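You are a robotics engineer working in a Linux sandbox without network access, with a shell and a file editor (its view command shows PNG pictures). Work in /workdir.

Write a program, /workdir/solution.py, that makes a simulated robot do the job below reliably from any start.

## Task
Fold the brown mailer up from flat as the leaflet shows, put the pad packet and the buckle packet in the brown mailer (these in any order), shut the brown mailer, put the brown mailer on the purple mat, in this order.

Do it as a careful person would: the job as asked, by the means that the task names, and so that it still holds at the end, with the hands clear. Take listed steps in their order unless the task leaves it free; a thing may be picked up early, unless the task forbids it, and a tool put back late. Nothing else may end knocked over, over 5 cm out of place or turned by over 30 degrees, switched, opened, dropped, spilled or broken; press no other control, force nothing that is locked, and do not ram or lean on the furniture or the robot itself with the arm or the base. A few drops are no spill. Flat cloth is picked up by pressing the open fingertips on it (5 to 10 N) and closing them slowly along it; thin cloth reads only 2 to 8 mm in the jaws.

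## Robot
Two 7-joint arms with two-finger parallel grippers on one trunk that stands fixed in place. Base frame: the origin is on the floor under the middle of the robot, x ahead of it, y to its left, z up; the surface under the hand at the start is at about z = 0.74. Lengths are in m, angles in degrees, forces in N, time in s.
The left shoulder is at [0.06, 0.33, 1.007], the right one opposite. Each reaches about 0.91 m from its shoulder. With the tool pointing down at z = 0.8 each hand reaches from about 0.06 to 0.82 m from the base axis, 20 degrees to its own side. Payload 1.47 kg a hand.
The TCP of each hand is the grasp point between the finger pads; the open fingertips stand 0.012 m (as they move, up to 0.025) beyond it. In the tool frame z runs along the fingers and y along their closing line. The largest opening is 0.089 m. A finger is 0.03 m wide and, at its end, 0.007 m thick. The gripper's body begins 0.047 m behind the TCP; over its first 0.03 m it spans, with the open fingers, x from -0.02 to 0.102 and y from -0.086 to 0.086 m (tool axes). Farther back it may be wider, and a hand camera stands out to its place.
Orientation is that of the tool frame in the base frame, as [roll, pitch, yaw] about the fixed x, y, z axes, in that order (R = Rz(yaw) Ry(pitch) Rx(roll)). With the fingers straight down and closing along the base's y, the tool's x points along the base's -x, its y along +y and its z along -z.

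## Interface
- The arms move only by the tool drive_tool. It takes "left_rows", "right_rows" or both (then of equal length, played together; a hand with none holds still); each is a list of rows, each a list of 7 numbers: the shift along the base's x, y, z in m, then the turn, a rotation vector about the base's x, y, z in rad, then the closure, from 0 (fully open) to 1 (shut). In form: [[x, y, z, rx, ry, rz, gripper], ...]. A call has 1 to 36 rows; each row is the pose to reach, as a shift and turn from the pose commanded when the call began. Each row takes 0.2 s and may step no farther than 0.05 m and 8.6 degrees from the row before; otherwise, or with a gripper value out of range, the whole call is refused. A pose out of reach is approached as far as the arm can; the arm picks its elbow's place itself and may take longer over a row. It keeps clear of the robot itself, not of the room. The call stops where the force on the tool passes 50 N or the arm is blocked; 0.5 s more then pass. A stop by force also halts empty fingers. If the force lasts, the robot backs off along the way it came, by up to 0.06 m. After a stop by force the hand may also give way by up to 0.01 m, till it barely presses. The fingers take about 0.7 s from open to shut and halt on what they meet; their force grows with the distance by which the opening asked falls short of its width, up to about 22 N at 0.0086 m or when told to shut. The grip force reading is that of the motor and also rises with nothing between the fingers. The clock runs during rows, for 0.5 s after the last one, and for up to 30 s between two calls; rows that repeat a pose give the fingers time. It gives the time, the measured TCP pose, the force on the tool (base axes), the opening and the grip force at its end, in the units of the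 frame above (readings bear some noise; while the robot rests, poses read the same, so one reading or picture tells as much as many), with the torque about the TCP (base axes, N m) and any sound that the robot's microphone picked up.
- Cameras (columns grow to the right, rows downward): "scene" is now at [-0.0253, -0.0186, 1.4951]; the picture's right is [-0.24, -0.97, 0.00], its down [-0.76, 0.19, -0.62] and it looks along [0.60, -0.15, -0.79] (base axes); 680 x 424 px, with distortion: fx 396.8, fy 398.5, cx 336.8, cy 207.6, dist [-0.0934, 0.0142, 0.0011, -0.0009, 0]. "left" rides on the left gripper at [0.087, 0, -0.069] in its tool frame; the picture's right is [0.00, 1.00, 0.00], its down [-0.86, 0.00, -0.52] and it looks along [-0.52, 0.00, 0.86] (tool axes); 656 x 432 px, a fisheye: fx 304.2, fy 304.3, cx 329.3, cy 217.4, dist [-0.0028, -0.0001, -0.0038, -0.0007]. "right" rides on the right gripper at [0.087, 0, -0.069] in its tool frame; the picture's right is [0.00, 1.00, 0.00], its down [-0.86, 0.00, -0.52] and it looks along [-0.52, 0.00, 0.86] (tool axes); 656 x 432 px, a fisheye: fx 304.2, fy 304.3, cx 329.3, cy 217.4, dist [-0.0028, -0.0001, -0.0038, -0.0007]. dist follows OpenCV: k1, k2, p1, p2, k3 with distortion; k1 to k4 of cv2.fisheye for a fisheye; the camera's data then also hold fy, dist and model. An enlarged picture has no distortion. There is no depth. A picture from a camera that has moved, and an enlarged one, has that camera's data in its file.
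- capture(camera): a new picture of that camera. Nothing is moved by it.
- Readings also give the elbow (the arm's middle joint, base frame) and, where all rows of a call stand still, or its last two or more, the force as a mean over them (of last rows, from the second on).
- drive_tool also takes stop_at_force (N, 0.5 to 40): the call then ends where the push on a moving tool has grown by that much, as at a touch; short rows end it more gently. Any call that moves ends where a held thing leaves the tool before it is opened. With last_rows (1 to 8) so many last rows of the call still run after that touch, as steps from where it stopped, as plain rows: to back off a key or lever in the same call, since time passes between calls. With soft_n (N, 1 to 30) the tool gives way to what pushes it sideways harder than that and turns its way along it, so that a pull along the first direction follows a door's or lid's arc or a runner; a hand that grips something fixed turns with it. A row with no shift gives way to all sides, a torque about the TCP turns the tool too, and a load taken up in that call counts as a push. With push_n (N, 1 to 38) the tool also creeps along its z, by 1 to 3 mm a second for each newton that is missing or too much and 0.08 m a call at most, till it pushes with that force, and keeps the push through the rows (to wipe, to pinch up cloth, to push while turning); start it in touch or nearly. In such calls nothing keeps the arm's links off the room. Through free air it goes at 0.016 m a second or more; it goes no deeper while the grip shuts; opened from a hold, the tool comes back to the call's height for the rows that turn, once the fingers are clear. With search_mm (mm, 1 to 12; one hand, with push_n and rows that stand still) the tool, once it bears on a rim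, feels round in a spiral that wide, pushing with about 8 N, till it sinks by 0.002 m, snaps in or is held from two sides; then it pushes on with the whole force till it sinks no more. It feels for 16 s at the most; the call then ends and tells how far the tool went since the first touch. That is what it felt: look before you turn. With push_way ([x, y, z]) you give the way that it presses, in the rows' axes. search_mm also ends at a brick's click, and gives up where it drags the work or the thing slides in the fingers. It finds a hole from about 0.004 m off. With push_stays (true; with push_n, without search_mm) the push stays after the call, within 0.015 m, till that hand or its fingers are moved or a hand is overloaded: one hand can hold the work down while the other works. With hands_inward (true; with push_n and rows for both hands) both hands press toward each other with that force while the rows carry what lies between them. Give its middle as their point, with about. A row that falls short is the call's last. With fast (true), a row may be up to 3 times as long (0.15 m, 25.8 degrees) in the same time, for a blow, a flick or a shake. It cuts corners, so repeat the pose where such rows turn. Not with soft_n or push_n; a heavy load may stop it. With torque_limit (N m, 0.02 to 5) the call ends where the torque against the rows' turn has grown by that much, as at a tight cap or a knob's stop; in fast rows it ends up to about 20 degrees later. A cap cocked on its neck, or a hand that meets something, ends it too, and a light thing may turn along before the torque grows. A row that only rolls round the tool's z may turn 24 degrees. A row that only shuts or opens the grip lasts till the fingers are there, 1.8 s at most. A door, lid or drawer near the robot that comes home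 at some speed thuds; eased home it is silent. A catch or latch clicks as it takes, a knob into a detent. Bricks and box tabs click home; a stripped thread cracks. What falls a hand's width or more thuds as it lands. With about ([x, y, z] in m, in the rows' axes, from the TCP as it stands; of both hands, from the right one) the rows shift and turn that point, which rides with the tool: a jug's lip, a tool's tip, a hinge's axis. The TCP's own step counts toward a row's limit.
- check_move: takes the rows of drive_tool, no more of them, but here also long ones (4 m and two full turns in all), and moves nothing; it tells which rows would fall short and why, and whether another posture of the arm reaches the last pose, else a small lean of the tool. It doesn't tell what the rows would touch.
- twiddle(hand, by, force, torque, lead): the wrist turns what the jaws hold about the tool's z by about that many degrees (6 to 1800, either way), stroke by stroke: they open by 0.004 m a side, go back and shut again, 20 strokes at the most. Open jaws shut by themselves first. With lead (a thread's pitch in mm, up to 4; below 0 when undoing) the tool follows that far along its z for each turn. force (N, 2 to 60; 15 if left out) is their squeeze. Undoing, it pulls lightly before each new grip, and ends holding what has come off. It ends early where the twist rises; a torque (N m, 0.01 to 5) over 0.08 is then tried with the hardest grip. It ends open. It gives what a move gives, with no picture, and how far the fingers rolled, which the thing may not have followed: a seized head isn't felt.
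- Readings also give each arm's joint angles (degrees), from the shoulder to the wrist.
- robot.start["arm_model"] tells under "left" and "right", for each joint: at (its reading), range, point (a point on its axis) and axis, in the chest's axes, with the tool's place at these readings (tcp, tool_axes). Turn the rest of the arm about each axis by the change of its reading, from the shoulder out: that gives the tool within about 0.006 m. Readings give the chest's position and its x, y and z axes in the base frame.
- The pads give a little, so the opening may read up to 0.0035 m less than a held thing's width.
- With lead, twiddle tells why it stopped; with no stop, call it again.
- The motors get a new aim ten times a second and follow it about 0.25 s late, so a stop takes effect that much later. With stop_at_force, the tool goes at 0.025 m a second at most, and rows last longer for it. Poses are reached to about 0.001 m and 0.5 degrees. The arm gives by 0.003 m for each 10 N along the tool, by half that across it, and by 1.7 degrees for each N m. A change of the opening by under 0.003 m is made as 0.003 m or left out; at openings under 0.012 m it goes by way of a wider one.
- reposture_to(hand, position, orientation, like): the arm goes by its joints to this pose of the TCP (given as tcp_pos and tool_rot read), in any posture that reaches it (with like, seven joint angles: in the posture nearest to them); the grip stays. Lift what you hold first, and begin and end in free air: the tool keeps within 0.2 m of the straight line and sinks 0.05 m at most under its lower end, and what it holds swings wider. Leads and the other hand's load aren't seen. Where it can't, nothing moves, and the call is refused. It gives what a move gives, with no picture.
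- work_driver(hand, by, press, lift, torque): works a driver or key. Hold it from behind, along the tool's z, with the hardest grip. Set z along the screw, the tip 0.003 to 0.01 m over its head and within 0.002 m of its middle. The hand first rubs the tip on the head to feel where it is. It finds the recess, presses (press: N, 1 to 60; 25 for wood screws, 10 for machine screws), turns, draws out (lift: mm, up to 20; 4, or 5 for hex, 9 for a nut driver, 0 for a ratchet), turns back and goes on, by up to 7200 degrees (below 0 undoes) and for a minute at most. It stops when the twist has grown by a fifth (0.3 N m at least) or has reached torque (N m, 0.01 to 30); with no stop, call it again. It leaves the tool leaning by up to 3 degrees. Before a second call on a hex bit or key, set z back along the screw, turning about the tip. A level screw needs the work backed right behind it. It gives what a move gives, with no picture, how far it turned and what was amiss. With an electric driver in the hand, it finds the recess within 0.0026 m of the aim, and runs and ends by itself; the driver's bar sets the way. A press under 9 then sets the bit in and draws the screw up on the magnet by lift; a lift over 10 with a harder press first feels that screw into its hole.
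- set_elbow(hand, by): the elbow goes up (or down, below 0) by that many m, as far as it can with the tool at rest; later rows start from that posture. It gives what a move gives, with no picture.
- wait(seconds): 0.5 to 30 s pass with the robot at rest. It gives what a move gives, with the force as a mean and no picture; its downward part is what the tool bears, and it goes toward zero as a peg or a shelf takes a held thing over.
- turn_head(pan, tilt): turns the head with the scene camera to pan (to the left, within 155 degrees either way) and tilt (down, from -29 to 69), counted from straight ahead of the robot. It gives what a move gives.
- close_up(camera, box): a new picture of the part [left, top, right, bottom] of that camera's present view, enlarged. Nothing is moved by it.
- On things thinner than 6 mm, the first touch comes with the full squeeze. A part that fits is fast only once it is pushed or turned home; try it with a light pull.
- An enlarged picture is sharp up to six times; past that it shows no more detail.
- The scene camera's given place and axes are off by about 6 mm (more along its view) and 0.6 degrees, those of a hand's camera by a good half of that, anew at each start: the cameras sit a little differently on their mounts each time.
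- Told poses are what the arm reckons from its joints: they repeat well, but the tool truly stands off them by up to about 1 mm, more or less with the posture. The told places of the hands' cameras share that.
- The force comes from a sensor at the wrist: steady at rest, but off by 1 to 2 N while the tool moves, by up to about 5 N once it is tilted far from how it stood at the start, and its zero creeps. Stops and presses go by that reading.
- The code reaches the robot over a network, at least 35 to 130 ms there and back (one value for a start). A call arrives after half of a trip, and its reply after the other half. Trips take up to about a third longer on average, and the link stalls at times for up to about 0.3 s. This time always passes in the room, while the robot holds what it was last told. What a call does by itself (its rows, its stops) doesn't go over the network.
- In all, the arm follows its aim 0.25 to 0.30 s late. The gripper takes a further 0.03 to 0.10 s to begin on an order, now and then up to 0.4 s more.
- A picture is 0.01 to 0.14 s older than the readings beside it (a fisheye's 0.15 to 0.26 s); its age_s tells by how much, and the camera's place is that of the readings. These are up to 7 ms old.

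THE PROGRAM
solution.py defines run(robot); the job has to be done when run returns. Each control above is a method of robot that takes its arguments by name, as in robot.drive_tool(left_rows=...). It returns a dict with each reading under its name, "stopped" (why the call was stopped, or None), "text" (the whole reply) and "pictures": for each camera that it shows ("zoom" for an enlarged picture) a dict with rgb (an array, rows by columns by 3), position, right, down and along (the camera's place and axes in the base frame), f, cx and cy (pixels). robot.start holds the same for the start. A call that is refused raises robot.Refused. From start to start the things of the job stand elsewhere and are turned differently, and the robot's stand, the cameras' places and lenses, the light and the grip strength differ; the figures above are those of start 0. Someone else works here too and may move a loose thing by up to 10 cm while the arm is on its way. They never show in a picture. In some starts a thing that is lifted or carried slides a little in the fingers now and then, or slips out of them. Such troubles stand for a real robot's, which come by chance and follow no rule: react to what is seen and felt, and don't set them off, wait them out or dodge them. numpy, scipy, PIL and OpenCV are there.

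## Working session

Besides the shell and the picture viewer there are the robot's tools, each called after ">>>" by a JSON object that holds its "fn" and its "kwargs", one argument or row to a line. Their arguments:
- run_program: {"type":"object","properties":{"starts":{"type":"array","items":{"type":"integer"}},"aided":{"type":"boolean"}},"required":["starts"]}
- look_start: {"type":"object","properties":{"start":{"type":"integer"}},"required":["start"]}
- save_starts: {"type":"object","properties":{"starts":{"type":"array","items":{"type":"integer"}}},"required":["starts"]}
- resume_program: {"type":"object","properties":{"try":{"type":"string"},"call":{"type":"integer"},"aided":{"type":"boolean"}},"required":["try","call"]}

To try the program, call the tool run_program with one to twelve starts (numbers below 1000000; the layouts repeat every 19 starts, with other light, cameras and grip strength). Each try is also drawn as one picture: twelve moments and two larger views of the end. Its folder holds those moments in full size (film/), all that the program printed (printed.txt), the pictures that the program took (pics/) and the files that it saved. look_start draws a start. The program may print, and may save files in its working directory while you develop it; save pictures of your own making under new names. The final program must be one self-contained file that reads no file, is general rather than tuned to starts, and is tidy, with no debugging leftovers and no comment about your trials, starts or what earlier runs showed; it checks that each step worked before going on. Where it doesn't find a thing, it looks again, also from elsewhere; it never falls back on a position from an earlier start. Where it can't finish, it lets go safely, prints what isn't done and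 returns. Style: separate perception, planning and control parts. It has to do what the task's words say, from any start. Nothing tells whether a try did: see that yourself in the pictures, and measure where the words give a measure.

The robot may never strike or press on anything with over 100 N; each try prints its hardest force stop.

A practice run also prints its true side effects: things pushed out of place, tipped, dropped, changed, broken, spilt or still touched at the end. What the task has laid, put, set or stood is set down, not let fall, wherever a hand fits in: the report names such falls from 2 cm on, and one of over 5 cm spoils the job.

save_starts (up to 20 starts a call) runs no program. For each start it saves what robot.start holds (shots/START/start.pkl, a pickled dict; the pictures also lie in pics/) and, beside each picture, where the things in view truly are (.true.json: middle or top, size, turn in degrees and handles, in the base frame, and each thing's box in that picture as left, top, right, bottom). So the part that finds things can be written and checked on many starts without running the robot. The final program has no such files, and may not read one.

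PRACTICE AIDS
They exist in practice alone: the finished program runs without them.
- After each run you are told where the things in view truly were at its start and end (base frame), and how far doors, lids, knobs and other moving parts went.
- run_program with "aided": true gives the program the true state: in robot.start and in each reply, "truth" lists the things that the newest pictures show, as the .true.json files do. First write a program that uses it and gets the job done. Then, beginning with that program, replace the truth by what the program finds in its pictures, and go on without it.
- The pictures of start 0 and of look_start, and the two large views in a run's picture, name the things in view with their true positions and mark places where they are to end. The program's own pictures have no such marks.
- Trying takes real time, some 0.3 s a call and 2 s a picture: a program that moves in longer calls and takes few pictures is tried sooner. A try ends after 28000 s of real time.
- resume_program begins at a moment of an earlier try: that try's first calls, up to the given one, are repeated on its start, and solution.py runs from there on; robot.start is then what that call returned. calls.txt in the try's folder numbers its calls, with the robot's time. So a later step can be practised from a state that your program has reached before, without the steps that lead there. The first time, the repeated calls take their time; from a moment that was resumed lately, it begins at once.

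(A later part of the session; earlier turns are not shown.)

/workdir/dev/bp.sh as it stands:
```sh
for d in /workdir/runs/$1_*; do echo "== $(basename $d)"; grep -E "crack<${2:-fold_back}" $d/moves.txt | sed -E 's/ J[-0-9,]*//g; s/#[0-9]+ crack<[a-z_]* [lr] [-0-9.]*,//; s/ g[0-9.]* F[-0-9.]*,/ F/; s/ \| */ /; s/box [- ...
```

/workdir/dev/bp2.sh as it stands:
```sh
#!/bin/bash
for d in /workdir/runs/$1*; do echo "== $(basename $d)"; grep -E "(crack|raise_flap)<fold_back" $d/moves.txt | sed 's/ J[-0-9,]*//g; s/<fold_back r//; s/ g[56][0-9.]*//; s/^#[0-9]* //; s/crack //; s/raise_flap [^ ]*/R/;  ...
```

```bash
cd /workdir && cat dev/hook_front.py; cat runs/081*/log.txt | head -40; grep -n "def pad_at" -A14 src/*.py; grep -n "def finger_reach" -A12 src/*.py
```

```text
def _hook(job,spy):
    A=job.arms
    def ov(tag):
        m=true_mailer(spy.all); ax,sh=(p[list(PANELS).index('front')] for p in m.transforms())
        q=A._measured(RIGHT,A.gap(RIGHT)); y=-q.axes[:,1]*np.sign(q.axes[1,1]); o=[]
        for k in (-12,12):
            e=(q.tip+y*q.gap/2+k*q.axes[:,0]-sh)@ax; o.append('u%.1f i%.1f'%(-e[2],e[1]+108.5))
        log(tag,*o,'F',v3(A.force(RIGHT)),'L',v3(A.force(LEFT)),'fr %.1f y %.1f yaw %.1f'%(m.folds['front'],m.place.y,m.place.yaw)); return m.folds['front']
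    def crack(side,peel):
        for name in ('orig','orig','light','light','slow','slow','orig'):
            p=true_mailer(spy.all).place; A.frame=Place(p.x-1,p.y-.4,p.yaw-.2)
            A.follow(side,[peel.hover(20),peel.hover(8)]); A.tare(side); inset=9.4
            up=1.8 if name=='light' else 0
            A.follow(side,[q.moved(z=up) for q in peel.meet(inset)],step=3); ov(name+' meet')
            inset+=np.clip((11-A.force(side)@peel.flap.flat)/1.6,-2,4)
            b=peel.bite(inset,12)
            pre=[peel.at(inset,a) for a in (0,0,.5,1,1,1.5)] if name=='slow' else [q.moved(z=up) for q in b[:2]]
            A.follow(side,pre+b[2:9]); ov('   top')
            A.wait(2); ov('   wait')
            A.follow(side,b[13:19])
        raise GiveUp('x')
    A.crack=crack
CFG['hook']=_hook
#1 t=0 real=2 fold the front wall up
  #3 track 0.001 err -1.0,-0.5,-0.2
  #9 track 0.001 err -1.0,-0.4,-0.2
meet 11 u-0.3 i0.5 u-0.3 i0.6 F -0.2,-12.4,6.1 L 0.5,-0.0,23.1 fr -0.0 y 387.8 yaw 1.1
2 u-0.7 i0.2 u-0.8 i-0.1 F 0.3,-8.3,0.1 L -0.3,0.6,23.0 fr 0.5 y 389.6 yaw 1.8
4 u-0.4 i0.3 u-0.5 i-0.1 F 0.9,-9.9,0.1 L 0.7,1.3,22.5 fr 2.0 y 390.8 yaw 2.2
6 u-0.6 i0.5 u-0.8 i0.1 F 0.6,-10.0,-0.4 L 0.6,0.9,22.6 fr 2.9 y 390.8 yaw 2.2
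8 u-0.7 i0.6 u-0.8 i0.2 F 0.9,-9.9,-0.5 L 0.6,1.2,22.5 fr 3.9 y 390.8 yaw 2.2
10 u-0.6 i0.5 u-0.8 i0.1 F 0.7,-10.5,-0.7 L 0.7,1.9,22.6 fr 5.5 y 391.4 yaw 2.2
12 u-0.7 i0.7 u-0.8 i0.3 F 0.5,-10.9,-1.1 L 0.5,2.1,22.3 fr 7.4 y 391.8 yaw 2.2
14 u-0.8 i1.0 u-0.9 i0.6 F 0.8,-10.0,-1.2 L 0.7,2.2,22.3 fr 8.5 y 391.8 yaw 2.2
16 u-0.4 i0.7 u-0.6 i0.4 F 0.6,-11.1,-1.0 L 0.5,2.4,22.3 fr 9.8 y 392.4 yaw 2.2
18 u-0.6 i0.8 u-0.7 i0.4 F 0.6,-10.9,-1.2 L 0.6,2.2,22.1 fr 11.6 y 392.4 yaw 2.2
20 u-0.8 i0.7 u-1.0 i0.3 F 0.5,-11.0,-1.5 L 0.5,2.5,22.1 fr 12.3 y 392.6 yaw 2.2
23 u-0.7 i0.9 u-0.8 i0.5 F 0.4,-10.8,-1.8 L 0.5,2.5,22.1 fr 15.0 y 392.6 yaw 2.2
26 u-0.9 i1.3 u-1.0 i0.9 F 0.1,-11.0,-1.6 L 0.7,2.7,21.8 fr 16.8 y 392.6 yaw 2.2
GIVEUP ok
src/c_planning.py:86:def pad_at(point, axes, gap, facing):
src/c_planning.py-87-    """The pose in which the pad that faces the given way has its lower edge at a point."""
src/c_planning.py-88-    closing = axes[:, 1] * np.sign(axes[:, 1] @ facing)
src/c_planning.py-89-    return Pose(np.asarray(point) + closing * gap / 2, axes, gap)
src/c_planning.py-90-
src/c_planning.py-91-
src/c_planning.py-92-def pads_at(first, second, camera):
src/c_planning.py-93-    """The pose in which the lower edges of the two pads are at two points."""
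src/c_planning.py-94-    apart = np.subtract(second, first)
src/c_planning.py-95-    y = unit(apart)
src/c_planning.py-96-    x = unit(heading(camera) - y * (heading(camera) @ y))
src/c_planning.py-97-    y = y * -np.sign(np.cross(x, y)[2])
src/c_planning.py-98-    return Pose(first + apart / 2, np.stack([x, y, np.cross(x, y)], 1), np.linalg.norm(apart))
src/c_planning.py-99-
src/c_planning.py-100-
src/c_planning.py:80:def finger_reach(axes, way, gap=0):
src/c_planning.py-81-    """How far the fingertips stand out from the point between them, along a way."""
src/c_planning.py-82-    x, y, z = axes.T @ way
src/c_planning.py-83-    return 12 * abs(x) + (6 + gap / 2) * abs(y) + 3 * np.hypot(x, z) - 3 * z
src/c_planning.py-84-
src/c_planning.py-85-
src/c_planning.py-86-def pad_at(point, axes, gap, facing):
src/c_planning.py-87-    """The pose in which the pad that faces the given way has its lower edge at a point."""
src/c_planning.py-88-    closing = axes[:, 1] * np.sign(axes[:, 1] @ facing)
src/c_planning.py-89-    return Pose(np.asarray(point) + closing * gap / 2, axes, gap)
src/c_planning.py-90-
src/c_planning.py-91-
src/c_planning.py-92-def pads_at(first, second, camera):
```

```bash
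cd /workdir && ./ed <<'EOF'
sub('C','''                  bites=[(12, 11), (21, 10.5)], crack=40, push=10, give=0, dwell=18)''','''                  bites=[(15, 11), (27, 11), (27, 10.5)], crack=40, push=10, give=0, dwell=12)''')
EOF
./mk "truth=False,tries=7,stop='fold the back wall up'"
```

```text
(no output)
```

>>> {"fn": "run_program", "kwargs": {
  "starts": [160,161,169,167,141,157,158,142],
  "aided": true
}}

```text
start 160: the program ran to its end; ended at 576 s after 256 calls; force stops 0; side effects: spares box is still touched; picture: runs/084_start160/film.png
truly, at the start (base frame, m): brown mailer middle [0.43, -0.156, 0.742], turned -60.0 degrees; pad packet middle [0.345, 0.15, 0.748], turned 4.0 degrees; brown mailer inside top [0.434, -0.154, 0.743], turned -60.0 degrees; buckle packet middle [0.55, 0.197, 0.748], turned -36.0 degrees; purple mat top [0.47, -0.45, 0.742], turned -90.0 degrees; brown mailer left inner wall middle [0.34, 0.0, 0.742], turned to 0.0 degrees (shut 90.0, open 0.0); brown mailer left wall top middle [0.355, -0.027, 0.742], turned to 0.0 degrees (shut 90.0, open 0.0); brown mailer left back ear middle [0.444, -0.024, 0.742], turned to 0.0 degrees (shut 90.0, open 0.0); brown mailer left outer wall middle [0.371, -0.055, 0.742], turned to 0.0 degrees (shut 90.0, open 0.0); brown mailer right front ear middle [0.416, -0.288, 0.742], turned to -0.0 degrees (shut 90.0, open 0.0); brown mailer left lid wing middle [0.518, 0.008, 0.742], turned to 0.0 degrees (shut 90.0, open 0.0); brown mailer front wall middle [0.361, -0.196, 0.742], turned to -0.0 degrees (shut 90.0, open 0.0); brown mailer right outer wall middle [0.489, -0.257, 0.742], turned to 1.1 degrees (shut 90.0, open 0.0); brown mailer right wall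 top middle [0.505, -0.285, 0.743], turned to 0.0 degrees (shut 90.0, open 0.0); brown mailer left front ear middle [0.308, -0.102, 0.742], turned to 0.0 degrees (shut 90.0, open 0.0); brown mailer right inner wall middle [0.52, -0.311, 0.743], turned to 0.0 degrees (shut 90.0, open 0.0)
truly, at the end (base frame, m): brown mailer middle [0.412, -0.002, 0.741], turned -85.0 degrees; pad packet middle [0.47, 0.287, 0.748], turned 4.0 degrees; brown mailer inside top [0.416, -0.002, 0.743], turned -85.0 degrees; buckle packet middle [0.59, 0.333, 0.748], turned -36.0 degrees; purple mat top [0.47, -0.45, 0.742], turned -90.0 degrees; brown mailer back wall middle [0.492, 0.004, 0.742], turned to 0.0 degrees (shut 90.0, open 0.0); brown mailer front wall middle [0.333, -0.008, 0.741], turned to -0.0 degrees (shut 90.0, open 0.0); brown mailer left back ear middle [0.482, 0.111, 0.742], turned to 0.1 degrees (shut 90.0, open 0.0); brown mailer left outer wall middle [0.403, 0.115, 0.742], turned to 0.5 degrees (shut 90.0, open 0.0); brown mailer right back ear middle [0.499, -0.103, 0.742], turned to 0.2 degrees (shut 90.0, open 0.0); brown mailer right outer wall middle [0.422, -0.118, 0.742], turned to 0.1 degrees (shut 90.0, open 0.0); brown mailer lid middle [0.57, 0.011, 0.742], turned to -0.0 degrees (shut 90.0, open 0.0); brown mailer right front ear middle [0.342, -0.115, 0.742], turned to 0.0 degrees (shut 90.0, open 0.0); brown mailer left wall top middle [0.4, 0.147, 0.742], turned to -0.1 degrees (shut 90.0, open 0.0); brown mailer left front ear middle [0.325, 0.099, 0.742], turned to 0.0 degrees (shut 90.0, open 0.0); brown mailer left lid wing middle [0.563, 0.108, 0.742], turned to 0.3 degrees (shut 90.0, open 0.0)
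truly, parts that move: brown mailer left inner wall turns from 90 (shut) to 0 (open) degrees: 0 at the start, 0 to 0 on the way, -0 at the end; brown mailer left wall top turns from 90 (shut) to 0 (open) degrees: 0 at the start, -0.1 to 0.1 on the way, -0.1 at the end; brown mailer left back ear turns from 90 (shut) to 0 (open) degrees: 0 at the start, 0 to 0.4 on the way, 0.1 at the end; brown mailer left outer wall turns from 90 (shut) to 0 (open) degrees: 0 at the start, 0 to 0.8 on the way, 0.5 at the end; brown mailer right front ear turns from 90 (shut) to 0 (open) degrees: -0 at the start, -0 to 0.1 on the way, 0 at the end; brown mailer left lid wing turns from 90 (shut) to 0 (open) degrees: 0 at the start, 0 to 0.3 on the way, 0.3 at the end; brown mailer front wall turns from 90 (shut) to 0 (open) degrees: -0 at the start, -0 to 12.1 on the way, -0 at the end; brown mailer right outer wall turns from 90 (shut) to 0 (open) degrees: 1.1 at the start, 0 to 1.1 on the way, 0.1 at the end

start 161: the program ran to its end; ended at 248 s after 106 calls; force stops 1, the hardest at 50 N; side effects: none; picture: runs/084_start161/film.png
truly, at the start (base frame, m): brown mailer middle [0.458, -0.076, 0.741], turned -19.0 degrees; pad packet middle [0.355, 0.307, 0.748], turned 22.0 degrees; brown mailer inside top [0.46, -0.072, 0.743], turned -19.0 degrees; buckle packet middle [0.64, 0.28, 0.748], turned 134.0 degrees; purple mat top [0.47, -0.35, 0.742], turned -90.0 degrees; brown mailer front wall middle [0.432, -0.151, 0.741], turned to 0.0 degrees (shut 90.0, open 0.0); brown mailer right front ear middle [0.534, -0.186, 0.741], turned to -0.0 degrees (shut 90.0, open 0.0); brown mailer left front ear middle [0.331, -0.115, 0.741], turned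 to -0.0 degrees (shut 90.0, open 0.0); brown mailer right outer wall middle [0.569, -0.115, 0.741], turned to -0.0 degrees (shut 90.0, open 0.0); brown mailer left outer wall middle [0.348, -0.038, 0.741], turned to -0.0 degrees (shut 90.0, open 0.0); brown mailer right wall top middle [0.599, -0.125, 0.741], turned to -0.0 degrees (shut 90.0, open 0.0); brown mailer back wall middle [0.485, 0.0, 0.741], turned to -0.0 degrees (shut 90.0, open 0.0); brown mailer left wall top middle [0.318, -0.027, 0.741], turned to -0.0 degrees (shut 90.0, open 0.0); brown mailer left lid wing middle [0.418, 0.106, 0.741], turned to 0.0 degrees (shut 90.0, open 0.0); brown mailer right inner wall middle [0.628, -0.135, 0.741], turned to -0.0 degrees (shut 90.0, open 0.0); brown mailer right back ear middle [0.586, -0.037, 0.741], turned to 0.0 degrees (shut 90.0, open 0.0)
truly, at the end (base frame, m): brown mailer middle [0.398, 0.0, 0.742], turned -86.0 degrees; pad packet middle [0.355, 0.307, 0.748], turned 22.0 degrees; brown mailer inside top [0.402, 0.0, 0.743], turned -86.0 degrees; buckle packet middle [0.64, 0.28, 0.748], turned 134.0 degrees; purple mat top [0.47, -0.35, 0.742], turned -90.0 degrees; brown mailer right inner wall middle [0.412, -0.18, 0.742], turned to 0.0 degrees (shut 90.0, open 0.0); brown mailer left inner wall middle [0.385, 0.179, 0.742], turned to -0.0 degrees (shut 90.0, open 0.0); brown mailer right front ear middle [0.343, -0.109, 0.768], turned to -30.7 degrees (shut 90.0, open 0.0); brown mailer right wall top middle [0.409, -0.149, 0.742], turned to -0.0 degrees (shut 90.0, open 0.0); brown mailer left wall top middle [0.387, 0.148, 0.742], turned to -0.0 degrees (shut 90.0, open 0.0); brown mailer left front ear middle [0.328, 0.099, 0.768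], turned to -30.7 degrees (shut 90.0, open 0.0); brown mailer right outer wall middle [0.407, -0.117, 0.742], turned to 0.1 degrees (shut 90.0, open 0.0); brown mailer left outer wall middle [0.39, 0.116, 0.742], turned to 0.2 degrees (shut 90.0, open 0.0); brown mailer left back ear middle [0.469, 0.112, 0.742], turned to 0.3 degrees (shut 90.0, open 0.0); brown mailer right back ear middle [0.485, -0.102, 0.742], turned to 0.2 degrees (shut 90.0, open 0.0); brown mailer front wall middle [0.347, -0.004, 0.77], turned to 89.5 degrees (shut 90.0, open 0.0)
truly, parts that move: brown mailer front wall turns from 90 (shut) to 0 (open) degrees: 0 at the start, 0 to 155.1 on the way, 89.5 at the end; brown mailer right front ear turns from 90 (shut) to 0 (open) degrees: -0 at the start, -59.1 to 0.1 on the way, -30.7 at the end; brown mailer left front ear turns from 90 (shut) to 0 (open) degrees: -0 at the start, -59.1 to -0 on the way, -30.7 at the end; brown mailer right outer wall turns from 90 (shut) to 0 (open) degrees: -0 at the start, -0 to 0.2 on the way, 0.1 at the end; brown mailer left outer wall turns from 90 (shut) to 0 (open) degrees: -0 at the start, -0 to 0.5 on the way, 0.2 at the end; brown mailer right wall top turns from 90 (shut) to 0 (open) degrees: -0 at the start, -0 to -0 on the way, -0 at the end; brown mailer back wall turns from 90 (shut) to 0 (open) degrees: -0 at the start, -0 to 0.2 on the way, 0 at the end; brown mailer left wall top turns from 90 (shut) to 0 (open) degrees: -0 at the start, -0 to -0 on the way, -0 at the end

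start 169: the program ran to its end; ended at 257 s after 120 calls; force stops 2, the hardest at 50 N; side effects: none; picture: runs/084_start169/film.png
truly, at the start (base frame, m): brown mailer middle [0.422, 0.023, 0.741], turned -113.0 degrees; pad packet middle [0.326, 0.305, 0.748], turned 27.0 degrees; brown mailer inside top [0.426, 0.021, 0.743], turned -113.0 degrees; buckle packet middle [0.641, 0.149, 0.748], turned -164.0 degrees; purple mat top [0.47, -0.4, 0.742], turned -90.0 degrees; brown mailer right inner wall middle [0.352, -0.143, 0.741], turned to -0.0 degrees (shut 90.0, open 0.0); brown mailer right back ear middle [0.453, -0.106, 0.741], turned to 0.0 degrees (shut 90.0, open 0.0); brown mailer right wall top middle [0.364, -0.114, 0.741], turned to -0.0 degrees (shut 90.0, open 0.0); brown mailer right outer wall middle [0.376, -0.085, 0.741], turned to -0.0 degrees (shut 90.0, open 0.0); brown mailer right lid wing middle [0.53, -0.129, 0.741], turned to 0.0 degrees (shut 90.0, open 0.0); brown mailer left front ear middle [0.391, 0.152, 0.741], turned to -0.0 degrees (shut 90.0, open 0.0); brown mailer left wall top middle [0.48, 0.16, 0.741], turned to -0.0 degrees (shut 90.0, open 0.0); brown mailer left outer wall middle [0.467, 0.131, 0.741], turned to -0.0 degrees (shut 90.0, open 0.0); brown mailer left inner wall middle [0.492, 0.189, 0.741], turned to -0.0 degrees (shut 90.0, open 0.0); brown mailer right front ear middle [0.308, -0.045, 0.741], turned to -0.0 degrees (shut 90.0, open 0.0); brown mailer back wall middle [0.496, -0.008, 0.741], turned to -0.0 degrees (shut 90.0, open 0.0)
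truly, at the end (base frame, m): brown mailer middle [0.432, 0.002, 0.742], turned -88.0 degrees; pad packet middle [0.326, 0.305, 0.748], turned 27.0 degrees; brown mailer inside top [0.436, 0.002, 0.743], turned -88.0 degrees; buckle packet middle [0.625, 0.256, 0.748], turned -164.0 degrees; purple mat top [0.47, -0.4, 0.742], turned -90.0 degrees; brown mailer right inner wall middle [0.438, -0.178, 0.742], turned to 0.4 degrees (shut 90.0, open 0.0); brown mailer left inner wall middle [0.427, 0.182, 0.742], turned to 0.2 degrees (shut 90.0, open 0.0); brown mailer right front ear middle [0.373, -0.104, 0.768], turned to -29.5 degrees (shut 90.0, open 0.0); brown mailer right wall top middle [0.437, -0.147, 0.742], turned to 0.6 degrees (shut 90.0, open 0.0); brown mailer left front ear middle [0.366, 0.104, 0.768], turned to -29.5 degrees (shut 90.0, open 0.0); brown mailer left wall top middle [0.428, 0.151, 0.742], turned to -0.2 degrees (shut 90.0, open 0.0); brown mailer right outer wall middle [0.436, -0.115, 0.742], turned to 0.1 degrees (shut 90.0, open 0.0); brown mailer left outer wall middle [0.429, 0.119, 0.742], turned to 0.1 degrees (shut 90.0, open 0.0); brown mailer left back ear middle [0.508, 0.112, 0.742], turned to 0.1 degrees (shut 90.0, open 0.0); brown mailer right back ear middle [0.514, -0.103, 0.742], turned to 0.1 degrees (shut 90.0, open 0.0); brown mailer front wall middle [0.381, 0.0, 0.77], turned to 89.4 degrees (shut 90.0, open 0.0)
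truly, parts that move: brown mailer right inner wall turns from 90 (shut) to 0 (open) degrees: -0 at the start, -0 to 0.4 on the way, 0.4 at the end; brown mailer right back ear turns from 90 (shut) to 0 (open) degrees: 0 at the start, 0 to 0.6 on the way, 0.1 at the end; brown mailer right wall top turns from 90 (shut) to 0 (open) degrees: -0 at the start, -0 to 0.6 on the way, 0.6 at the end; brown mailer right outer wall turns from 90 (shut) to 0 (open) degrees: -0 at the start, -0 to 0.5 on the way, 0.1 at the end; brown mailer right lid wing turns from 90 (shut) to 0 (open) degrees: 0 at the start, 0 to 1 on the way, 1 at the end; brown mailer left front ear turns from 90 (shut) to 0 (open) degrees: -0 at the start, -57.3 to 1 on the way, -29.5 at the end; brown mailer left wall top turns from 90 (shut) to 0 (open) degrees: -0 at the start, -0.2 to -0 on the way, -0.2 at the end; brown mailer left outer wall turns from 90 (shut) to 0 (open) degrees: -0 at the start, -0 to 0.2 on the way, 0.1 at the end

start 167: the program ran to its end; ended at 244 s after 112 calls; force stops 0; side effects: none; picture: runs/084_start167/film.png
truly, at the start (base frame, m): brown mailer middle [0.533, -0.028, 0.741], turned -179.0 degrees; pad packet middle [0.62, 0.221, 0.748], turned -102.0 degrees; brown mailer inside top [0.533, -0.032, 0.743], turned -179.0 degrees; buckle packet middle [0.448, 0.176, 0.748], turned -33.0 degrees; purple mat top [0.52, -0.4, 0.742], turned -90.0 degrees; brown mailer front wall middle [0.531, 0.052, 0.741], turned to 0.0 degrees (shut 90.0, open 0.0); brown mailer right lid wing middle [0.439, -0.189, 0.741], turned to 0.0 degrees (shut 90.0, open 0.0); brown mailer left front ear middle [0.638, 0.053, 0.741], turned to -0.0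 degrees (shut 90.0, open 0.0); brown mailer right back ear middle [0.427, -0.109, 0.741], turned to 0.0 degrees (shut 90.0, open 0.0); brown mailer lid middle [0.537, -0.186, 0.741], turned to -0.0 degrees (shut 90.0, open 0.0); brown mailer back wall middle [0.535, -0.108, 0.741], turned to -0.0 degrees (shut 90.0, open 0.0); brown mailer right front ear middle [0.423, 0.048, 0.741], turned to -0.0 degrees (shut 90.0, open 0.0); brown mailer right outer wall middle [0.416, -0.031, 0.741], turned to -0.0 degrees (shut 90.0, open 0.0); brown mailer right wall top middle [0.384, -0.032, 0.741], turned to -0.0 degrees (shut 90.0, open 0.0); brown mailer tuck flap middle [0.539, -0.261, 0.741], turned to -0.0 degrees (shut 90.0, open 0.0); brown mailer right inner wall middle [0.353, -0.033, 0.741], turned to -0.0 degrees (shut 90.0, open 0.0)
truly, at the end (base frame, m): brown mailer middle [0.447, 0.001, 0.742], turned -90.0 degrees; pad packet middle [0.615, 0.262, 0.748], turned -102.0 degrees; brown mailer inside top [0.451, 0.001, 0.743], turned -90.0 degrees; buckle packet middle [0.448, 0.293, 0.748], turned -33.0 degrees; purple mat top [0.52, -0.4, 0.742], turned -90.0 degrees; brown mailer right inner wall middle [0.446, -0.179, 0.742], turned to -0.0 degrees (shut 90.0, open 0.0); brown mailer left inner wall middle [0.448, 0.181, 0.742], turned to 0.0 degrees (shut 90.0, open 0.0); brown mailer right front ear middle [0.383, -0.102, 0.769], turned to -33.6 degrees (shut 90.0, open 0.0); brown mailer right wall top middle [0.446, -0.148, 0.742], turned to 0.0 degrees (shut 90.0, open 0.0); brown mailer left front ear middle [0.384, 0.105, 0.769], turned to -33.6 degrees (shut 90.0, open 0.0); brown mailer left wall top middle [0.448, 0.15, 0.742], turned to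 -0.0 degrees (shut 90.0, open 0.0); brown mailer right outer wall middle [0.447, -0.116, 0.742], turned to 0.1 degrees (shut 90.0, open 0.0); brown mailer left outer wall middle [0.448, 0.118, 0.742], turned to 0.1 degrees (shut 90.0, open 0.0); brown mailer right back ear middle [0.525, -0.107, 0.742], turned to 0.2 degrees (shut 90.0, open 0.0); brown mailer left back ear middle [0.526, 0.108, 0.742], turned to 0.0 degrees (shut 90.0, open 0.0); brown mailer front wall middle [0.396, 0.001, 0.77], turned to 90.2 degrees (shut 90.0, open 0.0)
truly, parts that move: brown mailer front wall turns from 90 (shut) to 0 (open) degrees: 0 at the start, 0 to 156.6 on the way, 90.2 at the end; brown mailer right lid wing turns from 90 (shut) to 0 (open) degrees: 0 at the start, 0 to 0 on the way, 0 at the end; brown mailer left front ear turns from 90 (shut) to 0 (open) degrees: -0 at the start, -64 to 0.1 on the way, -33.6 at the end; brown mailer right back ear turns from 90 (shut) to 0 (open) degrees: 0 at the start, 0 to 0.2 on the way, 0.2 at the end; brown mailer lid turns from 90 (shut) to 0 (open) degrees: -0 at the start, -0.1 to -0 on the way, -0.1 at the end; brown mailer back wall turns from 90 (shut) to 0 (open) degrees: -0 at the start, -0 to 0.1 on the way, 0.1 at the end; brown mailer right front ear turns from 90 (shut) to 0 (open) degrees: -0 at the start, -64 to -0 on the way, -33.6 at the end; brown mailer right outer wall turns from 90 (shut) to 0 (open) degrees: -0 at the start, -0 to 0.1 on the way, 0.1 at the end

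start 141: the program ran to its end; ended at 547 s after 245 calls; force stops 2, the hardest at 50 N; side effects: spares box is still touched; picture: runs/084_start141/film.png
truly, at the start (base frame, m): brown mailer middle [0.43, -0.156, 0.742], turned -60.0 degrees; pad packet middle [0.345, 0.15, 0.748], turned 4.0 degrees; brown mailer inside top [0.434, -0.154, 0.743], turned -60.0 degrees; buckle packet middle [0.55, 0.197, 0.748], turned -36.0 degrees; purple mat top [0.47, -0.45, 0.742], turned -90.0 degrees; brown mailer right front ear middle [0.416, -0.288, 0.742], turned to -0.0 degrees (shut 90.0, open 0.0); brown mailer right wall top middle [0.505, -0.285, 0.743], turned to 0.0 degrees (shut 90.0, open 0.0); brown mailer right outer wall middle [0.489, -0.257, 0.742], turned to 1.1 degrees (shut 90.0, open 0.0); brown mailer right inner wall middle [0.52, -0.311, 0.743], turned to 0.0 degrees (shut 90.0, open 0.0); brown mailer left lid wing middle [0.518, 0.008, 0.742], turned to 0.0 degrees (shut 90.0, open 0.0); brown mailer left back ear middle [0.444, -0.023, 0.742], turned to 0.0 degrees (shut 90.0, open 0.0); brown mailer front wall middle [0.361, -0.196, 0.742], turned to -0.0 degrees (shut 90.0, open 0.0); brown mailer left inner wall middle [0.34, 0.0, 0.742], turned to 0.0 degrees (shut 90.0, open 0.0); brown mailer right back ear middle [0.552, -0.209, 0.742], turned to -0.0 degrees (shut 90.0, open 0.0); brown mailer left wall top middle [0.355, -0.027, 0.742], turned to 0.0 degrees (shut 90.0, open 0.0); brown mailer left outer wall middle [0.371, -0.055, 0.742], turned to 0.0 degrees (shut 90.0, open 0.0)
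truly, at the end (base frame, m): brown mailer middle [0.409, -0.002, 0.741], turned -86.0 degrees; pad packet middle [0.447, 0.3, 0.748], turned 4.0 degrees; brown mailer inside top [0.413, -0.001, 0.743], turned -86.0 degrees; buckle packet middle [0.583, 0.315, 0.748], turned -37.0 degrees; purple mat top [0.47, -0.45, 0.742], turned -90.0 degrees; brown mailer back wall middle [0.489, 0.003, 0.742], turned to 0.1 degrees (shut 90.0, open 0.0); brown mailer front wall middle [0.33, -0.007, 0.742], turned to 0.0 degrees (shut 90.0, open 0.0); brown mailer left back ear middle [0.481, 0.11, 0.742], turned to 0.3 degrees (shut 90.0, open 0.0); brown mailer left outer wall middle [0.402, 0.115, 0.742], turned to 0.6 degrees (shut 90.0, open 0.0); brown mailer right back ear middle [0.495, -0.104, 0.742], turned to 0.2 degrees (shut 90.0, open 0.0); brown mailer right outer wall middle [0.417, -0.118, 0.741], turned to 0.0 degrees (shut 90.0, open 0.0); brown mailer lid middle [0.568, 0.008, 0.742], turned to -0.0 degrees (shut 90.0, open 0.0); brown mailer right front ear middle [0.338, -0.114, 0.742], turned to 0.1 degrees (shut 90.0, open 0.0); brown mailer left wall top middle [0.4, 0.147, 0.742], turned to -0.1 degrees (shut 90.0, open 0.0); brown mailer left front ear middle [0.324, 0.101, 0.742], turned to 0.0 degrees (shut 90.0, open 0.0); brown mailer right wall top middle [0.419, -0.15, 0.742], turned to 0.1 degrees (shut 90.0, open 0.0)
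truly, parts that move: brown mailer right front ear turns from 90 (shut) to 0 (open) degrees: -0 at the start, -0 to 0.1 on the way, 0.1 at the end; brown mailer right wall top turns from 90 (shut) to 0 (open) degrees: 0 at the start, 0 to 0.4 on the way, 0.1 at the end; brown mailer right outer wall turns from 90 (shut) to 0 (open) degrees: 1.1 at the start, 0 to 1.1 on the way, 0 at the end; brown mailer right inner wall turns from 90 (shut) to 0 (open) degrees: 0 at the start, 0 to 0.2 on the way, 0.1 at the end; brown mailer left lid wing turns from 90 (shut) to 0 (open) degrees: 0 at the start, 0 to 0.3 on the way, 0.3 at the end; brown mailer left back ear turns from 90 (shut) to 0 (open) degrees: 0 at the start, 0 to 0.4 on the way, 0.3 at the end; brown mailer front wall turns from 90 (shut) to 0 (open) degrees: -0 at the start, -0 to 12 on the way, 0 at the end; brown mailer left inner wall turns from 90 (shut) to 0 (open) degrees: 0 at the start, 0 to 0 on the way, -0 at the end

start 157: the program ran to its end; ended at 230 s after 110 calls; force stops 0; side effects: none; picture: runs/084_start157/film.png
truly, at the start (base frame, m): brown mailer middle [0.467, -0.047, 0.741], turned -136.0 degrees; pad packet middle [0.531, 0.221, 0.748], turned -171.0 degrees; brown mailer inside top [0.47, -0.05, 0.743], turned -136.0 degrees; buckle packet middle [0.381, 0.162, 0.748], turned -89.0 degrees; purple mat top [0.52, -0.4, 0.742], turned -90.0 degrees; brown mailer left front ear middle [0.49, 0.084, 0.741], turned to -0.0 degrees (shut 90.0, open 0.0); brown mailer front wall middle [0.412, 0.011, 0.741], turned to 0.0 degrees (shut 90.0, open 0.0); brown mailer right back ear middle [0.444, -0.178, 0.741], turned to 0.0 degrees (shut 90.0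, open 0.0); brown mailer left outer wall middle [0.552, 0.034, 0.741], turned to -0.0 degrees (shut 90.0, open 0.0); brown mailer right lid wing middle [0.507, -0.229, 0.741], turned to 0.0 degrees (shut 90.0, open 0.0); brown mailer left wall top middle [0.575, 0.056, 0.741], turned to -0.0 degrees (shut 90.0, open 0.0); brown mailer left inner wall middle [0.597, 0.078, 0.741], turned to -0.0 degrees (shut 90.0, open 0.0); brown mailer right outer wall middle [0.383, -0.128, 0.741], turned to -0.0 degrees (shut 90.0, open 0.0); brown mailer right wall top middle [0.36, -0.15, 0.741], turned to -0.0 degrees (shut 90.0, open 0.0); brown mailer right inner wall middle [0.337, -0.171, 0.741], turned to -0.0 degrees (shut 90.0, open 0.0); brown mailer back wall middle [0.523, -0.104, 0.741], turned to -0.0 degrees (shut 90.0, open 0.0)
truly, at the end (base frame, m): brown mailer middle [0.467, 0.003, 0.742], turned -89.0 degrees; pad packet middle [0.538, 0.288, 0.748], turned -171.0 degrees; brown mailer inside top [0.471, 0.003, 0.743], turned -89.0 degrees; buckle packet middle [0.449, 0.38, 0.748], turned -90.0 degrees; purple mat top [0.52, -0.4, 0.742], turned -90.0 degrees; brown mailer right inner wall middle [0.471, -0.177, 0.742], turned to -0.0 degrees (shut 90.0, open 0.0); brown mailer left inner wall middle [0.463, 0.182, 0.742], turned to -0.0 degrees (shut 90.0, open 0.0); brown mailer right front ear middle [0.408, -0.104, 0.768], turned to -24.7 degrees (shut 90.0, open 0.0); brown mailer left front ear middle [0.403, 0.106, 0.768], turned to -24.7 degrees (shut 90.0, open 0.0); brown mailer right wall top middle [0.471, -0.146, 0.742], turned to 0.0 degrees (shut 90.0, open 0.0); brown mailer left wall top middle [0.463, 0.152, 0.742], turned to -0.0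 degrees (shut 90.0, open 0.0); brown mailer right outer wall middle [0.47, -0.114, 0.742], turned to 0.1 degrees (shut 90.0, open 0.0); brown mailer left outer wall middle [0.464, 0.12, 0.742], turned to 0.1 degrees (shut 90.0, open 0.0); brown mailer left back ear middle [0.543, 0.112, 0.742], turned to 0.0 degrees (shut 90.0, open 0.0); brown mailer right back ear middle [0.548, -0.103, 0.742], turned to 0.1 degrees (shut 90.0, open 0.0); brown mailer front wall middle [0.415, 0.001, 0.77], turned to 87.9 degrees (shut 90.0, open 0.0)
truly, parts that move: brown mailer left front ear turns from 90 (shut) to 0 (open) degrees: -0 at the start, -49.9 to 0.1 on the way, -24.7 at the end; brown mailer front wall turns from 90 (shut) to 0 (open) degrees: 0 at the start, 0 to 152.4 on the way, 87.9 at the end; brown mailer right back ear turns from 90 (shut) to 0 (open) degrees: 0 at the start, 0 to 0.1 on the way, 0.1 at the end; brown mailer left outer wall turns from 90 (shut) to 0 (open) degrees: -0 at the start, -0 to 0.5 on the way, 0.1 at the end; brown mailer right lid wing turns from 90 (shut) to 0 (open) degrees: 0 at the start, 0 to 0 on the way, 0 at the end; brown mailer left wall top turns from 90 (shut) to 0 (open) degrees: -0 at the start, -0 to -0 on the way, -0 at the end; brown mailer left inner wall turns from 90 (shut) to 0 (open) degrees: -0 at the start, -0 to -0 on the way, -0 at the end; brown mailer right outer wall turns from 90 (shut) to 0 (open) degrees: -0 at the start, -0 to 0.1 on the way, 0.1 at the end

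start 158: the program ran to its end; ended at 206 s after 96 calls; force stops 0; side effects: none; picture: runs/084_start158/film.png
truly, at the start (base frame, m): brown mailer middle [0.514, 0.032, 0.741], turned -69.0 degrees; pad packet middle [0.437, 0.315, 0.748], turned -147.0 degrees; brown mailer inside top [0.518, 0.033, 0.743], turned -69.0 degrees; buckle packet middle [0.588, 0.302, 0.748], turned -27.0 degrees; purple mat top [0.57, -0.35, 0.742], turned -90.0 degrees; brown mailer left inner wall middle [0.45, 0.2, 0.741], turned to -0.0 degrees (shut 90.0, open 0.0); brown mailer right front ear middle [0.479, -0.096, 0.741], turned to -0.0 degrees (shut 90.0, open 0.0); brown mailer left wall top middle [0.461, 0.171, 0.741], turned to -0.0 degrees (shut 90.0, open 0.0); brown mailer front wall middle [0.44, 0.004, 0.741], turned to 0.0 degrees (shut 90.0, open 0.0); brown mailer left outer wall middle [0.473, 0.141, 0.741], turned to -0.0 degrees (shut 90.0, open 0.0); brown mailer left back ear middle [0.549, 0.16, 0.741], turned to 0.0 degrees (shut 90.0, open 0.0); brown mailer right outer wall middle [0.556, -0.077, 0.741], turned to -0.0 degrees (shut 90.0, open 0.0); brown mailer right wall top middle [0.567, -0.107, 0.741], turned to -0.0 degrees (shut 90.0, open 0.0); brown mailer left front ear middle [0.403, 0.104, 0.741], turned to -0.0 degrees (shut 90.0, open 0.0); brown mailer right inner wall middle [0.578, -0.136, 0.741], turned to -0.0 degrees (shut 90.0, open 0.0); brown mailer left lid wing middle [0.628, 0.18, 0.741], turned to 0.0 degrees (shut 90.0, open 0.0)
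truly, at the end (base frame, m): brown mailer middle [0.437, 0.001, 0.742], turned -87.0 degrees; pad packet middle [0.437, 0.315, 0.748], turned -147.0 degrees; brown mailer inside top [0.441, 0.001, 0.743], turned -87.0 degrees; buckle packet middle [0.588, 0.326, 0.748], turned -28.0 degrees; purple mat top [0.57, -0.35, 0.742], turned -90.0 degrees; brown mailer right inner wall middle [0.446, -0.179, 0.742], turned to -0.0 degrees (shut 90.0, open 0.0); brown mailer left inner wall middle [0.429, 0.181, 0.742], turned to -0.0 degrees (shut 90.0, open 0.0); brown mailer right front ear middle [0.379, -0.106, 0.769], turned to -31.4 degrees (shut 90.0, open 0.0); brown mailer right wall top middle [0.444, -0.148, 0.742], turned to -0.0 degrees (shut 90.0, open 0.0); brown mailer left front ear middle [0.369, 0.102, 0.769], turned to -31.4 degrees (shut 90.0, open 0.0); brown mailer left wall top middle [0.43, 0.15, 0.742], turned to 0.0 degrees (shut 90.0, open 0.0); brown mailer right outer wall middle [0.443, -0.116, 0.742], turned to 0.1 degrees (shut 90.0, open 0.0); brown mailer left outer wall middle [0.432, 0.118, 0.742], turned to 0.0 degrees (shut 90.0, open 0.0); brown mailer left back ear middle [0.511, 0.112, 0.742], turned to 0.0 degrees (shut 90.0, open 0.0); brown mailer right back ear middle [0.521, -0.102, 0.742], turned to 0.1 degrees (shut 90.0, open 0.0); brown mailer front wall middle [0.386, -0.001, 0.77], turned to 89.7 degrees (shut 90.0, open 0.0)
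truly, parts that move: brown mailer left inner wall turns from 90 (shut) to 0 (open) degrees: -0 at the start, -0 to -0 on the way, -0 at the end; brown mailer right front ear turns from 90 (shut) to 0 (open) degrees: -0 at the start, -60.3 to -0 on the way, -31.4 at the end; brown mailer left wall top turns from 90 (shut) to 0 (open) degrees: -0 at the start, -0 to -0 on the way, 0 at the end; brown mailer front wall turns from 90 (shut) to 0 (open) degrees: 0 at the start, 0 to 155.4 on the way, 89.7 at the end; brown mailer left outer wall turns from 90 (shut) to 0 (open) degrees: -0 at the start, -0 to -0 on the way, 0 at the end; brown mailer left back ear turns from 90 (shut) to 0 (open) degrees: 0 at the start, 0 to 0 on the way, 0 at the end; brown mailer right outer wall turns from 90 (shut) to 0 (open) degrees: -0 at the start, -0 to 0.1 on the way, 0.1 at the end; brown mailer right wall top turns from 90 (shut) to 0 (open) degrees: -0 at the start, -0 to -0 on the way, -0 at the end

start 142: the program ran to its end; ended at 200 s after 87 calls; force stops 0; side effects: none; picture: runs/084_start142/film.png
truly, at the start (base frame, m): brown mailer middle [0.458, -0.076, 0.741], turned -19.0 degrees; pad packet middle [0.355, 0.307, 0.748], turned 22.0 degrees; brown mailer inside top [0.46, -0.072, 0.743], turned -19.0 degrees; buckle packet middle [0.64, 0.28, 0.748], turned 134.0 degrees; purple mat top [0.47, -0.35, 0.742], turned -90.0 degrees; brown mailer left lid wing middle [0.418, 0.106, 0.741], turned to 0.0 degrees (shut 90.0, open 0.0); brown mailer tuck flap middle [0.535, 0.144, 0.741], turned to -0.0 degrees (shut 90.0, open 0.0); brown mailer lid middle [0.51, 0.074, 0.741], turned to -0.0 degrees (shut 90.0, open 0.0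); brown mailer left back ear middle [0.383, 0.034, 0.741], turned to 0.0 degrees (shut 90.0, open 0.0); brown mailer front wall middle [0.432, -0.151, 0.741], turned to 0.0 degrees (shut 90.0, open 0.0); brown mailer right front ear middle [0.534, -0.186, 0.741], turned to -0.0 degrees (shut 90.0, open 0.0); brown mailer left front ear middle [0.331, -0.115, 0.741], turned to -0.0 degrees (shut 90.0, open 0.0); brown mailer back wall middle [0.485, 0.0, 0.741], turned to -0.0 degrees (shut 90.0, open 0.0); brown mailer right lid wing middle [0.603, 0.042, 0.741], turned to 0.0 degrees (shut 90.0, open 0.0); brown mailer right outer wall middle [0.569, -0.115, 0.741], turned to -0.0 degrees (shut 90.0, open 0.0); brown mailer left outer wall middle [0.348, -0.038, 0.741], turned to -0.0 degrees (shut 90.0, open 0.0)
truly, at the end (base frame, m): brown mailer middle [0.394, 0.001, 0.742], turned -87.0 degrees; pad packet middle [0.355, 0.307, 0.748], turned 22.0 degrees; brown mailer inside top [0.398, 0.001, 0.743], turned -87.0 degrees; buckle packet middle [0.64, 0.28, 0.748], turned 134.0 degrees; purple mat top [0.47, -0.35, 0.742], turned -90.0 degrees; brown mailer right inner wall middle [0.403, -0.179, 0.742], turned to -0.0 degrees (shut 90.0, open 0.0); brown mailer left inner wall middle [0.384, 0.18, 0.742], turned to -0.0 degrees (shut 90.0, open 0.0); brown mailer right front ear middle [0.335, -0.106, 0.769], turned to -33.1 degrees (shut 90.0, open 0.0); brown mailer right wall top middle [0.401, -0.148, 0.742], turned to -0.0 degrees (shut 90.0, open 0.0); brown mailer left wall top middle [0.386, 0.149, 0.742], turned to -0.0 degrees (shut 90.0, open 0.0); brown mailer left front ear middle [0.324, 0.101, 0.769], turned to -33.1 degrees (shut 90.0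, open 0.0); brown mailer right outer wall middle [0.4, -0.116, 0.742], turned to 0.1 degrees (shut 90.0, open 0.0); brown mailer left outer wall middle [0.387, 0.118, 0.742], turned to 0.1 degrees (shut 90.0, open 0.0); brown mailer left back ear middle [0.466, 0.112, 0.742], turned to 0.1 degrees (shut 90.0, open 0.0); brown mailer right back ear middle [0.478, -0.102, 0.742], turned to 0.1 degrees (shut 90.0, open 0.0); brown mailer front wall middle [0.342, -0.002, 0.77], turned to 90.0 degrees (shut 90.0, open 0.0)
truly, parts that move: brown mailer left lid wing turns from 90 (shut) to 0 (open) degrees: 0 at the start, 0 to 0 on the way, 0 at the end; brown mailer tuck flap turns from 90 (shut) to 0 (open) degrees: -0 at the start, -0 to -0 on the way, -0 at the end; brown mailer lid turns from 90 (shut) to 0 (open) degrees: -0 at the start, -0.1 to -0 on the way, -0.1 at the end; brown mailer left back ear turns from 90 (shut) to 0 (open) degrees: 0 at the start, 0 to 0.1 on the way, 0.1 at the end; brown mailer front wall turns from 90 (shut) to 0 (open) degrees: 0 at the start, 0 to 156.3 on the way, 90 at the end; brown mailer right front ear turns from 90 (shut) to 0 (open) degrees: -0 at the start, -63.2 to -0 on the way, -33.1 at the end; brown mailer left front ear turns from 90 (shut) to 0 (open) degrees: -0 at the start, -63.2 to -0 on the way, -33.1 at the end; brown mailer back wall turns from 90 (shut) to 0 (open) degrees: -0 at the start, -0 to 0.1 on the way, 0 at the end
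```

```bash
cd /workdir && for s in 160 141; do echo == $s; grep -h HITCH runs/084_start$s/log.txt | cut -c1-90; grep "crack<fold_front" runs/084_start$s/moves.txt | sed 's/crack<fold_front //; s/ g[0-9.]* / /' | head -17; done; grep -h HITCH runs/084_start16[19]/log.txt | cut -c1-90;  cat runs/082*/log.txt | head -30
```

```text
== 160
  #93 HITCH the pad lost the flap's edge
  #118 HITCH the pad lost the flap's edge
  #142 HITCH the pad lost the flap's edge
  #167 HITCH the pad lost the flap's edge
  #193 HITCH the pad lost the flap's edge
  #233 HITCH the pad lost the flap's edge
  #256 HITCH the pad lost the flap's edge
#86 r 28.1,-83.8,11.8 F0.1,-0.4,0.5 J-60,-14,118,149,18,22,132 | 
#87 r 27.5,-76.2,3.8 F0.0,-12.1,6.3 J-68,-17,124,147,24,22,126 | 
#88 r 28.3,-74.4,4.0 F0.2,-9.0,6.9 J-68,-16,125,147,23,21,126 |  box -0.6,391.4,1.1
#89 r 27.6,-73.1,4.1 F0.2,-9.0,7.2 J-70,-16,126,147,22,21,126 | 
#90 r 27.8,-71.8,4.0 F-0.8,-9.5,7.0 J-69,-17,125,147,24,22,125 |  box -0.2,393.8,1.8
#91 r 28.2,-71.3,10.5 F-1.8,-8.4,-0.8 J-66,-16,121,147,21,22,127 | fron=6
#92 r 29.1,-64.1,18.7 F-0.2,-0.6,0.3 J-65,-14,119,147,17,23,130 | fron=0
#111 r 28.7,-84.0,11.5 F0.3,-0.9,0.3 J-65,-13,121,150,16,20,131 | 
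#112 r 28.0,-76.3,3.7 F0.1,-12.7,6.7 J-72,-16,127,147,21,21,125 | 
#113 r 28.1,-74.4,3.8 F0.8,-9.4,8.1 J-73,-15,128,147,21,21,125 |  box 0.0,395.8,2.9
#114 r 28.2,-73.5,3.7 F1.1,-9.4,8.2 J-72,-16,127,147,22,21,124 | 
#115 r 27.7,-72.6,4.0 F-0.3,-10.7,7.8 J-72,-16,127,147,22,21,124 |  box 0.2,397.4,3.4
#116 r 28.4,-72.3,10.3 F-0.8,-9.1,-1.0 J-69,-15,124,147,20,22,126 | fron=6
#117 r 28.5,-64.3,19.1 F0.0,-0.4,0.2 J-68,-13,122,147,16,23,128 | fron=-0
#135 r 28.7,-84.0,12.0 F0.0,-0.4,0.5 J-11,13,58,147,-40,26,169 | 
#136 r 27.1,-76.2,3.8 F2.3,-12.1,10.9 J-7,16,53,145,-41,26,167 | 
#137 r 27.4,-74.8,3.8 F0.7,-8.7,10.2 J-6,16,52,145,-40,26,167 |  box 1.0,400.0,4.5
== 141
  #92 HITCH the pad lost the flap's edge
  #114 HITCH stopped in row 5 (left hand): the force on the tool passed its limit at 50 N 
  #137 HITCH the pad lost the flap's edge
  #161 HITCH the pad lost the flap's edge
  #186 HITCH the pad lost the flap's edge
  #220 HITCH stopped in row 5 (left hand): the force on the tool passed its limit at 50 N 
  #244 HITCH the pad lost the flap's edge
#85 r 28.8,-84.0,12.2 F0.2,0.2,0.2 J-60,-14,117,150,17,21,132 | 
#86 r 28.3,-75.9,4.0 F0.3,-12.0,5.9 J-68,-16,124,148,23,21,126 | 
#87 r 28.3,-74.6,4.2 F1.5,-7.6,7.5 J-68,-16,125,148,22,21,126 |  box -0.8,389.4,1.8
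#88 r 27.9,-72.6,4.0 F0.1,-8.2,6.8 J-68,-16,124,147,24,21,125 |  box -0.8,391.2,2.2
#89 r 28.2,-71.5,3.8 F1.1,-8.4,7.7 J-69,-16,125,147,23,21,125 | 
#90 r 28.9,-71.2,10.5 F-1.6,-8.0,-0.6 J-65,-15,121,148,21,22,127 | fron=6
#91 r 29.4,-63.4,19.0 F0.5,0.5,-0.2 J-65,-14,119,147,17,23,129 | fron=-0
#110 r 29.3,-84.2,11.5 F0.1,-0.1,0.3 J-64,-13,120,150,15,20,131 | 
#111 r 28.3,-76.5,3.8 F1.7,-12.4,7.0 J-71,-15,126,148,21,21,124 | 
#112 r 28.4,-74.0,4.1 F1.8,-7.3,7.9 J-70,-16,126,148,22,21,124 |  box -0.8,394.8,3.4
#113 r 28.0,-72.9,3.8 F1.0,-9.2,7.7 J-72,-16,127,147,22,21,124 | 
#114 r 28.3,-72.4,4.1 F-0.1,0.4,0.3 J-71,-16,126,147,22,21,123 |  box 0.0,397.4,4.5
#130 r 28.3,-83.7,12.2 F0.2,0.0,0.1 J-11,13,58,148,-39,25,167 | 
#131 r 28.2,-76.2,3.8 F3.8,-11.8,11.3 J-6,16,52,146,-40,25,166 | 
#132 r 28.1,-74.4,3.8 F3.2,-8.2,11.1 J-5,15,51,146,-40,25,166 | 
#133 r 28.2,-73.5,3.7 F1.7,-9.1,9.4 J-6,16,51,146,-40,25,166 |  box 0.0,400.0,5.1
#134 r 28.0,-73.0,3.7 F1.9,-9.3,9.7 J-5,15,50,146,-39,25,165 | 
  #65 HITCH stopped in row 4 (left hand): the force on the tool passed its limit at 50 N (
  #39 HITCH stopped in row 13 (left hand): the force on the tool passed its limit at 50 N 
  #52 HITCH stopped in row 25 (left hand): the force on the tool passed its limit at 50 N 
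#1 t=0 real=1 fold the front wall up
  #3 track 0.001 err -1.0,-0.5,-0.2
  #8 track 0.001 err -1.0,-0.3,-0.2
orig meet u-0.6 i0.4 u-0.6 i0.4 F 0.0,-12.0,5.9 L 0.3,-0.5,23.3 fr -0.0 y 387.4 yaw 1.1
   top u-0.8 i0.1 u-0.9 i-0.0 F 0.8,-6.1,-1.8 L -1.1,0.5,23.3 fr 7.9 y 389.8 yaw 1.8
   wait u-0.8 i0.3 u-0.9 i0.1 F 0.7,-5.9,-1.6 L -0.9,0.7,23.3 fr 8.0 y 389.8 yaw 1.8
orig meet u0.4 i0.5 u0.3 i0.6 F 1.4,-12.7,6.8 L -1.0,0.9,22.8 fr 1.0 y 389.8 yaw 1.8
   top u0.3 i0.7 u0.2 i0.5 F -0.9,-8.3,-1.1 L -0.7,1.8,22.9 fr 9.3 y 391.4 yaw 2.2
   wait u0.3 i0.8 u0.2 i0.6 F -0.7,-7.9,-1.3 L -0.3,1.8,22.6 fr 9.3 y 391.4 yaw 2.2
light meet u0.4 i0.1 u0.3 i0.2 F 0.5,-11.8,3.7 L -0.4,1.9,22.6 fr 1.1 y 391.6 yaw 2.2
   top u0.7 i0.7 u0.5 i0.7 F 0.6,-10.0,-0.9 L -0.1,2.6,22.2 fr 8.7 y 392.2 yaw 2.4
   wait u0.7 i0.8 u0.5 i0.8 F 0.6,-9.5,-1.0 L -0.0,2.8,22.4 fr 8.7 y 392.2 yaw 2.4
light meet u0.6 i0.7 u0.6 i0.7 F 0.4,-12.2,3.7 L 0.1,2.9,22.1 fr 1.2 y 392.2 yaw 2.4
   top u0.5 i0.6 u0.4 i0.4 F -0.5,-9.7,-0.9 L 0.4,3.5,21.6 fr 9.4 y 393.0 yaw 2.9
   wait u0.5 i0.3 u0.4 i0.1 F -0.5,-9.4,-1.2 L 0.5,3.4,21.7 fr 9.4 y 393.4 yaw 2.9
slow meet u0.6 i0.0 u0.6 i0.1 F -0.4,-13.4,7.2 L 0.4,3.6,21.6 fr 1.2 y 393.4 yaw 2.9
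   top u0.6 i0.8 u0.5 i0.6 F -1.0,-10.0,-1.3 L 0.9,3.9,21.2 fr 9.2 y 393.8 yaw 3.4
   wait u0.7 i0.7 u0.6 i0.5 F -1.0,-9.8,-1.2 L 0.9,3.8,21.5 fr 9.2 y 394.0 yaw 3.4
slow meet u0.7 i0.4 u0.6 i0.4 F 1.1,-13.6,7.8 L 0.8,4.1,21.2 fr 1.1 y 394.0 yaw 3.4
   top u0.7 i0.8 u0.5 i0.7 F -1.4,-9.4,-1.5 L 1.4,4.2,21.2 fr 9.8 y 394.6 yaw 3.5
   wait u0.7 i0.9 u0.5 i0.8 F -1.4,-9.3,-1.4 L 1.2,4.2,21.5 fr 9.8 y 394.6 yaw 3.5
orig meet u0.6 i0.4 u0.6 i0.5 F 1.2,-13.1,8.0 L 1.0,4.4,21.0 fr 1.2 y 394.6 yaw 3.5
   top u0.6 i0.7 u0.4 i0.6 F -1.1,-9.6,-1.4 L 1.3,4.5,20.9 fr 9.4 y 395.0 yaw 4.0
   wait u0.6 i0.6 u0.5 i0.5 F -0.9,-9.5,-1.3 L 1.2,4.5,21.0 fr 9.4 y 395.2 yaw 4.0
GIVEUP x
```

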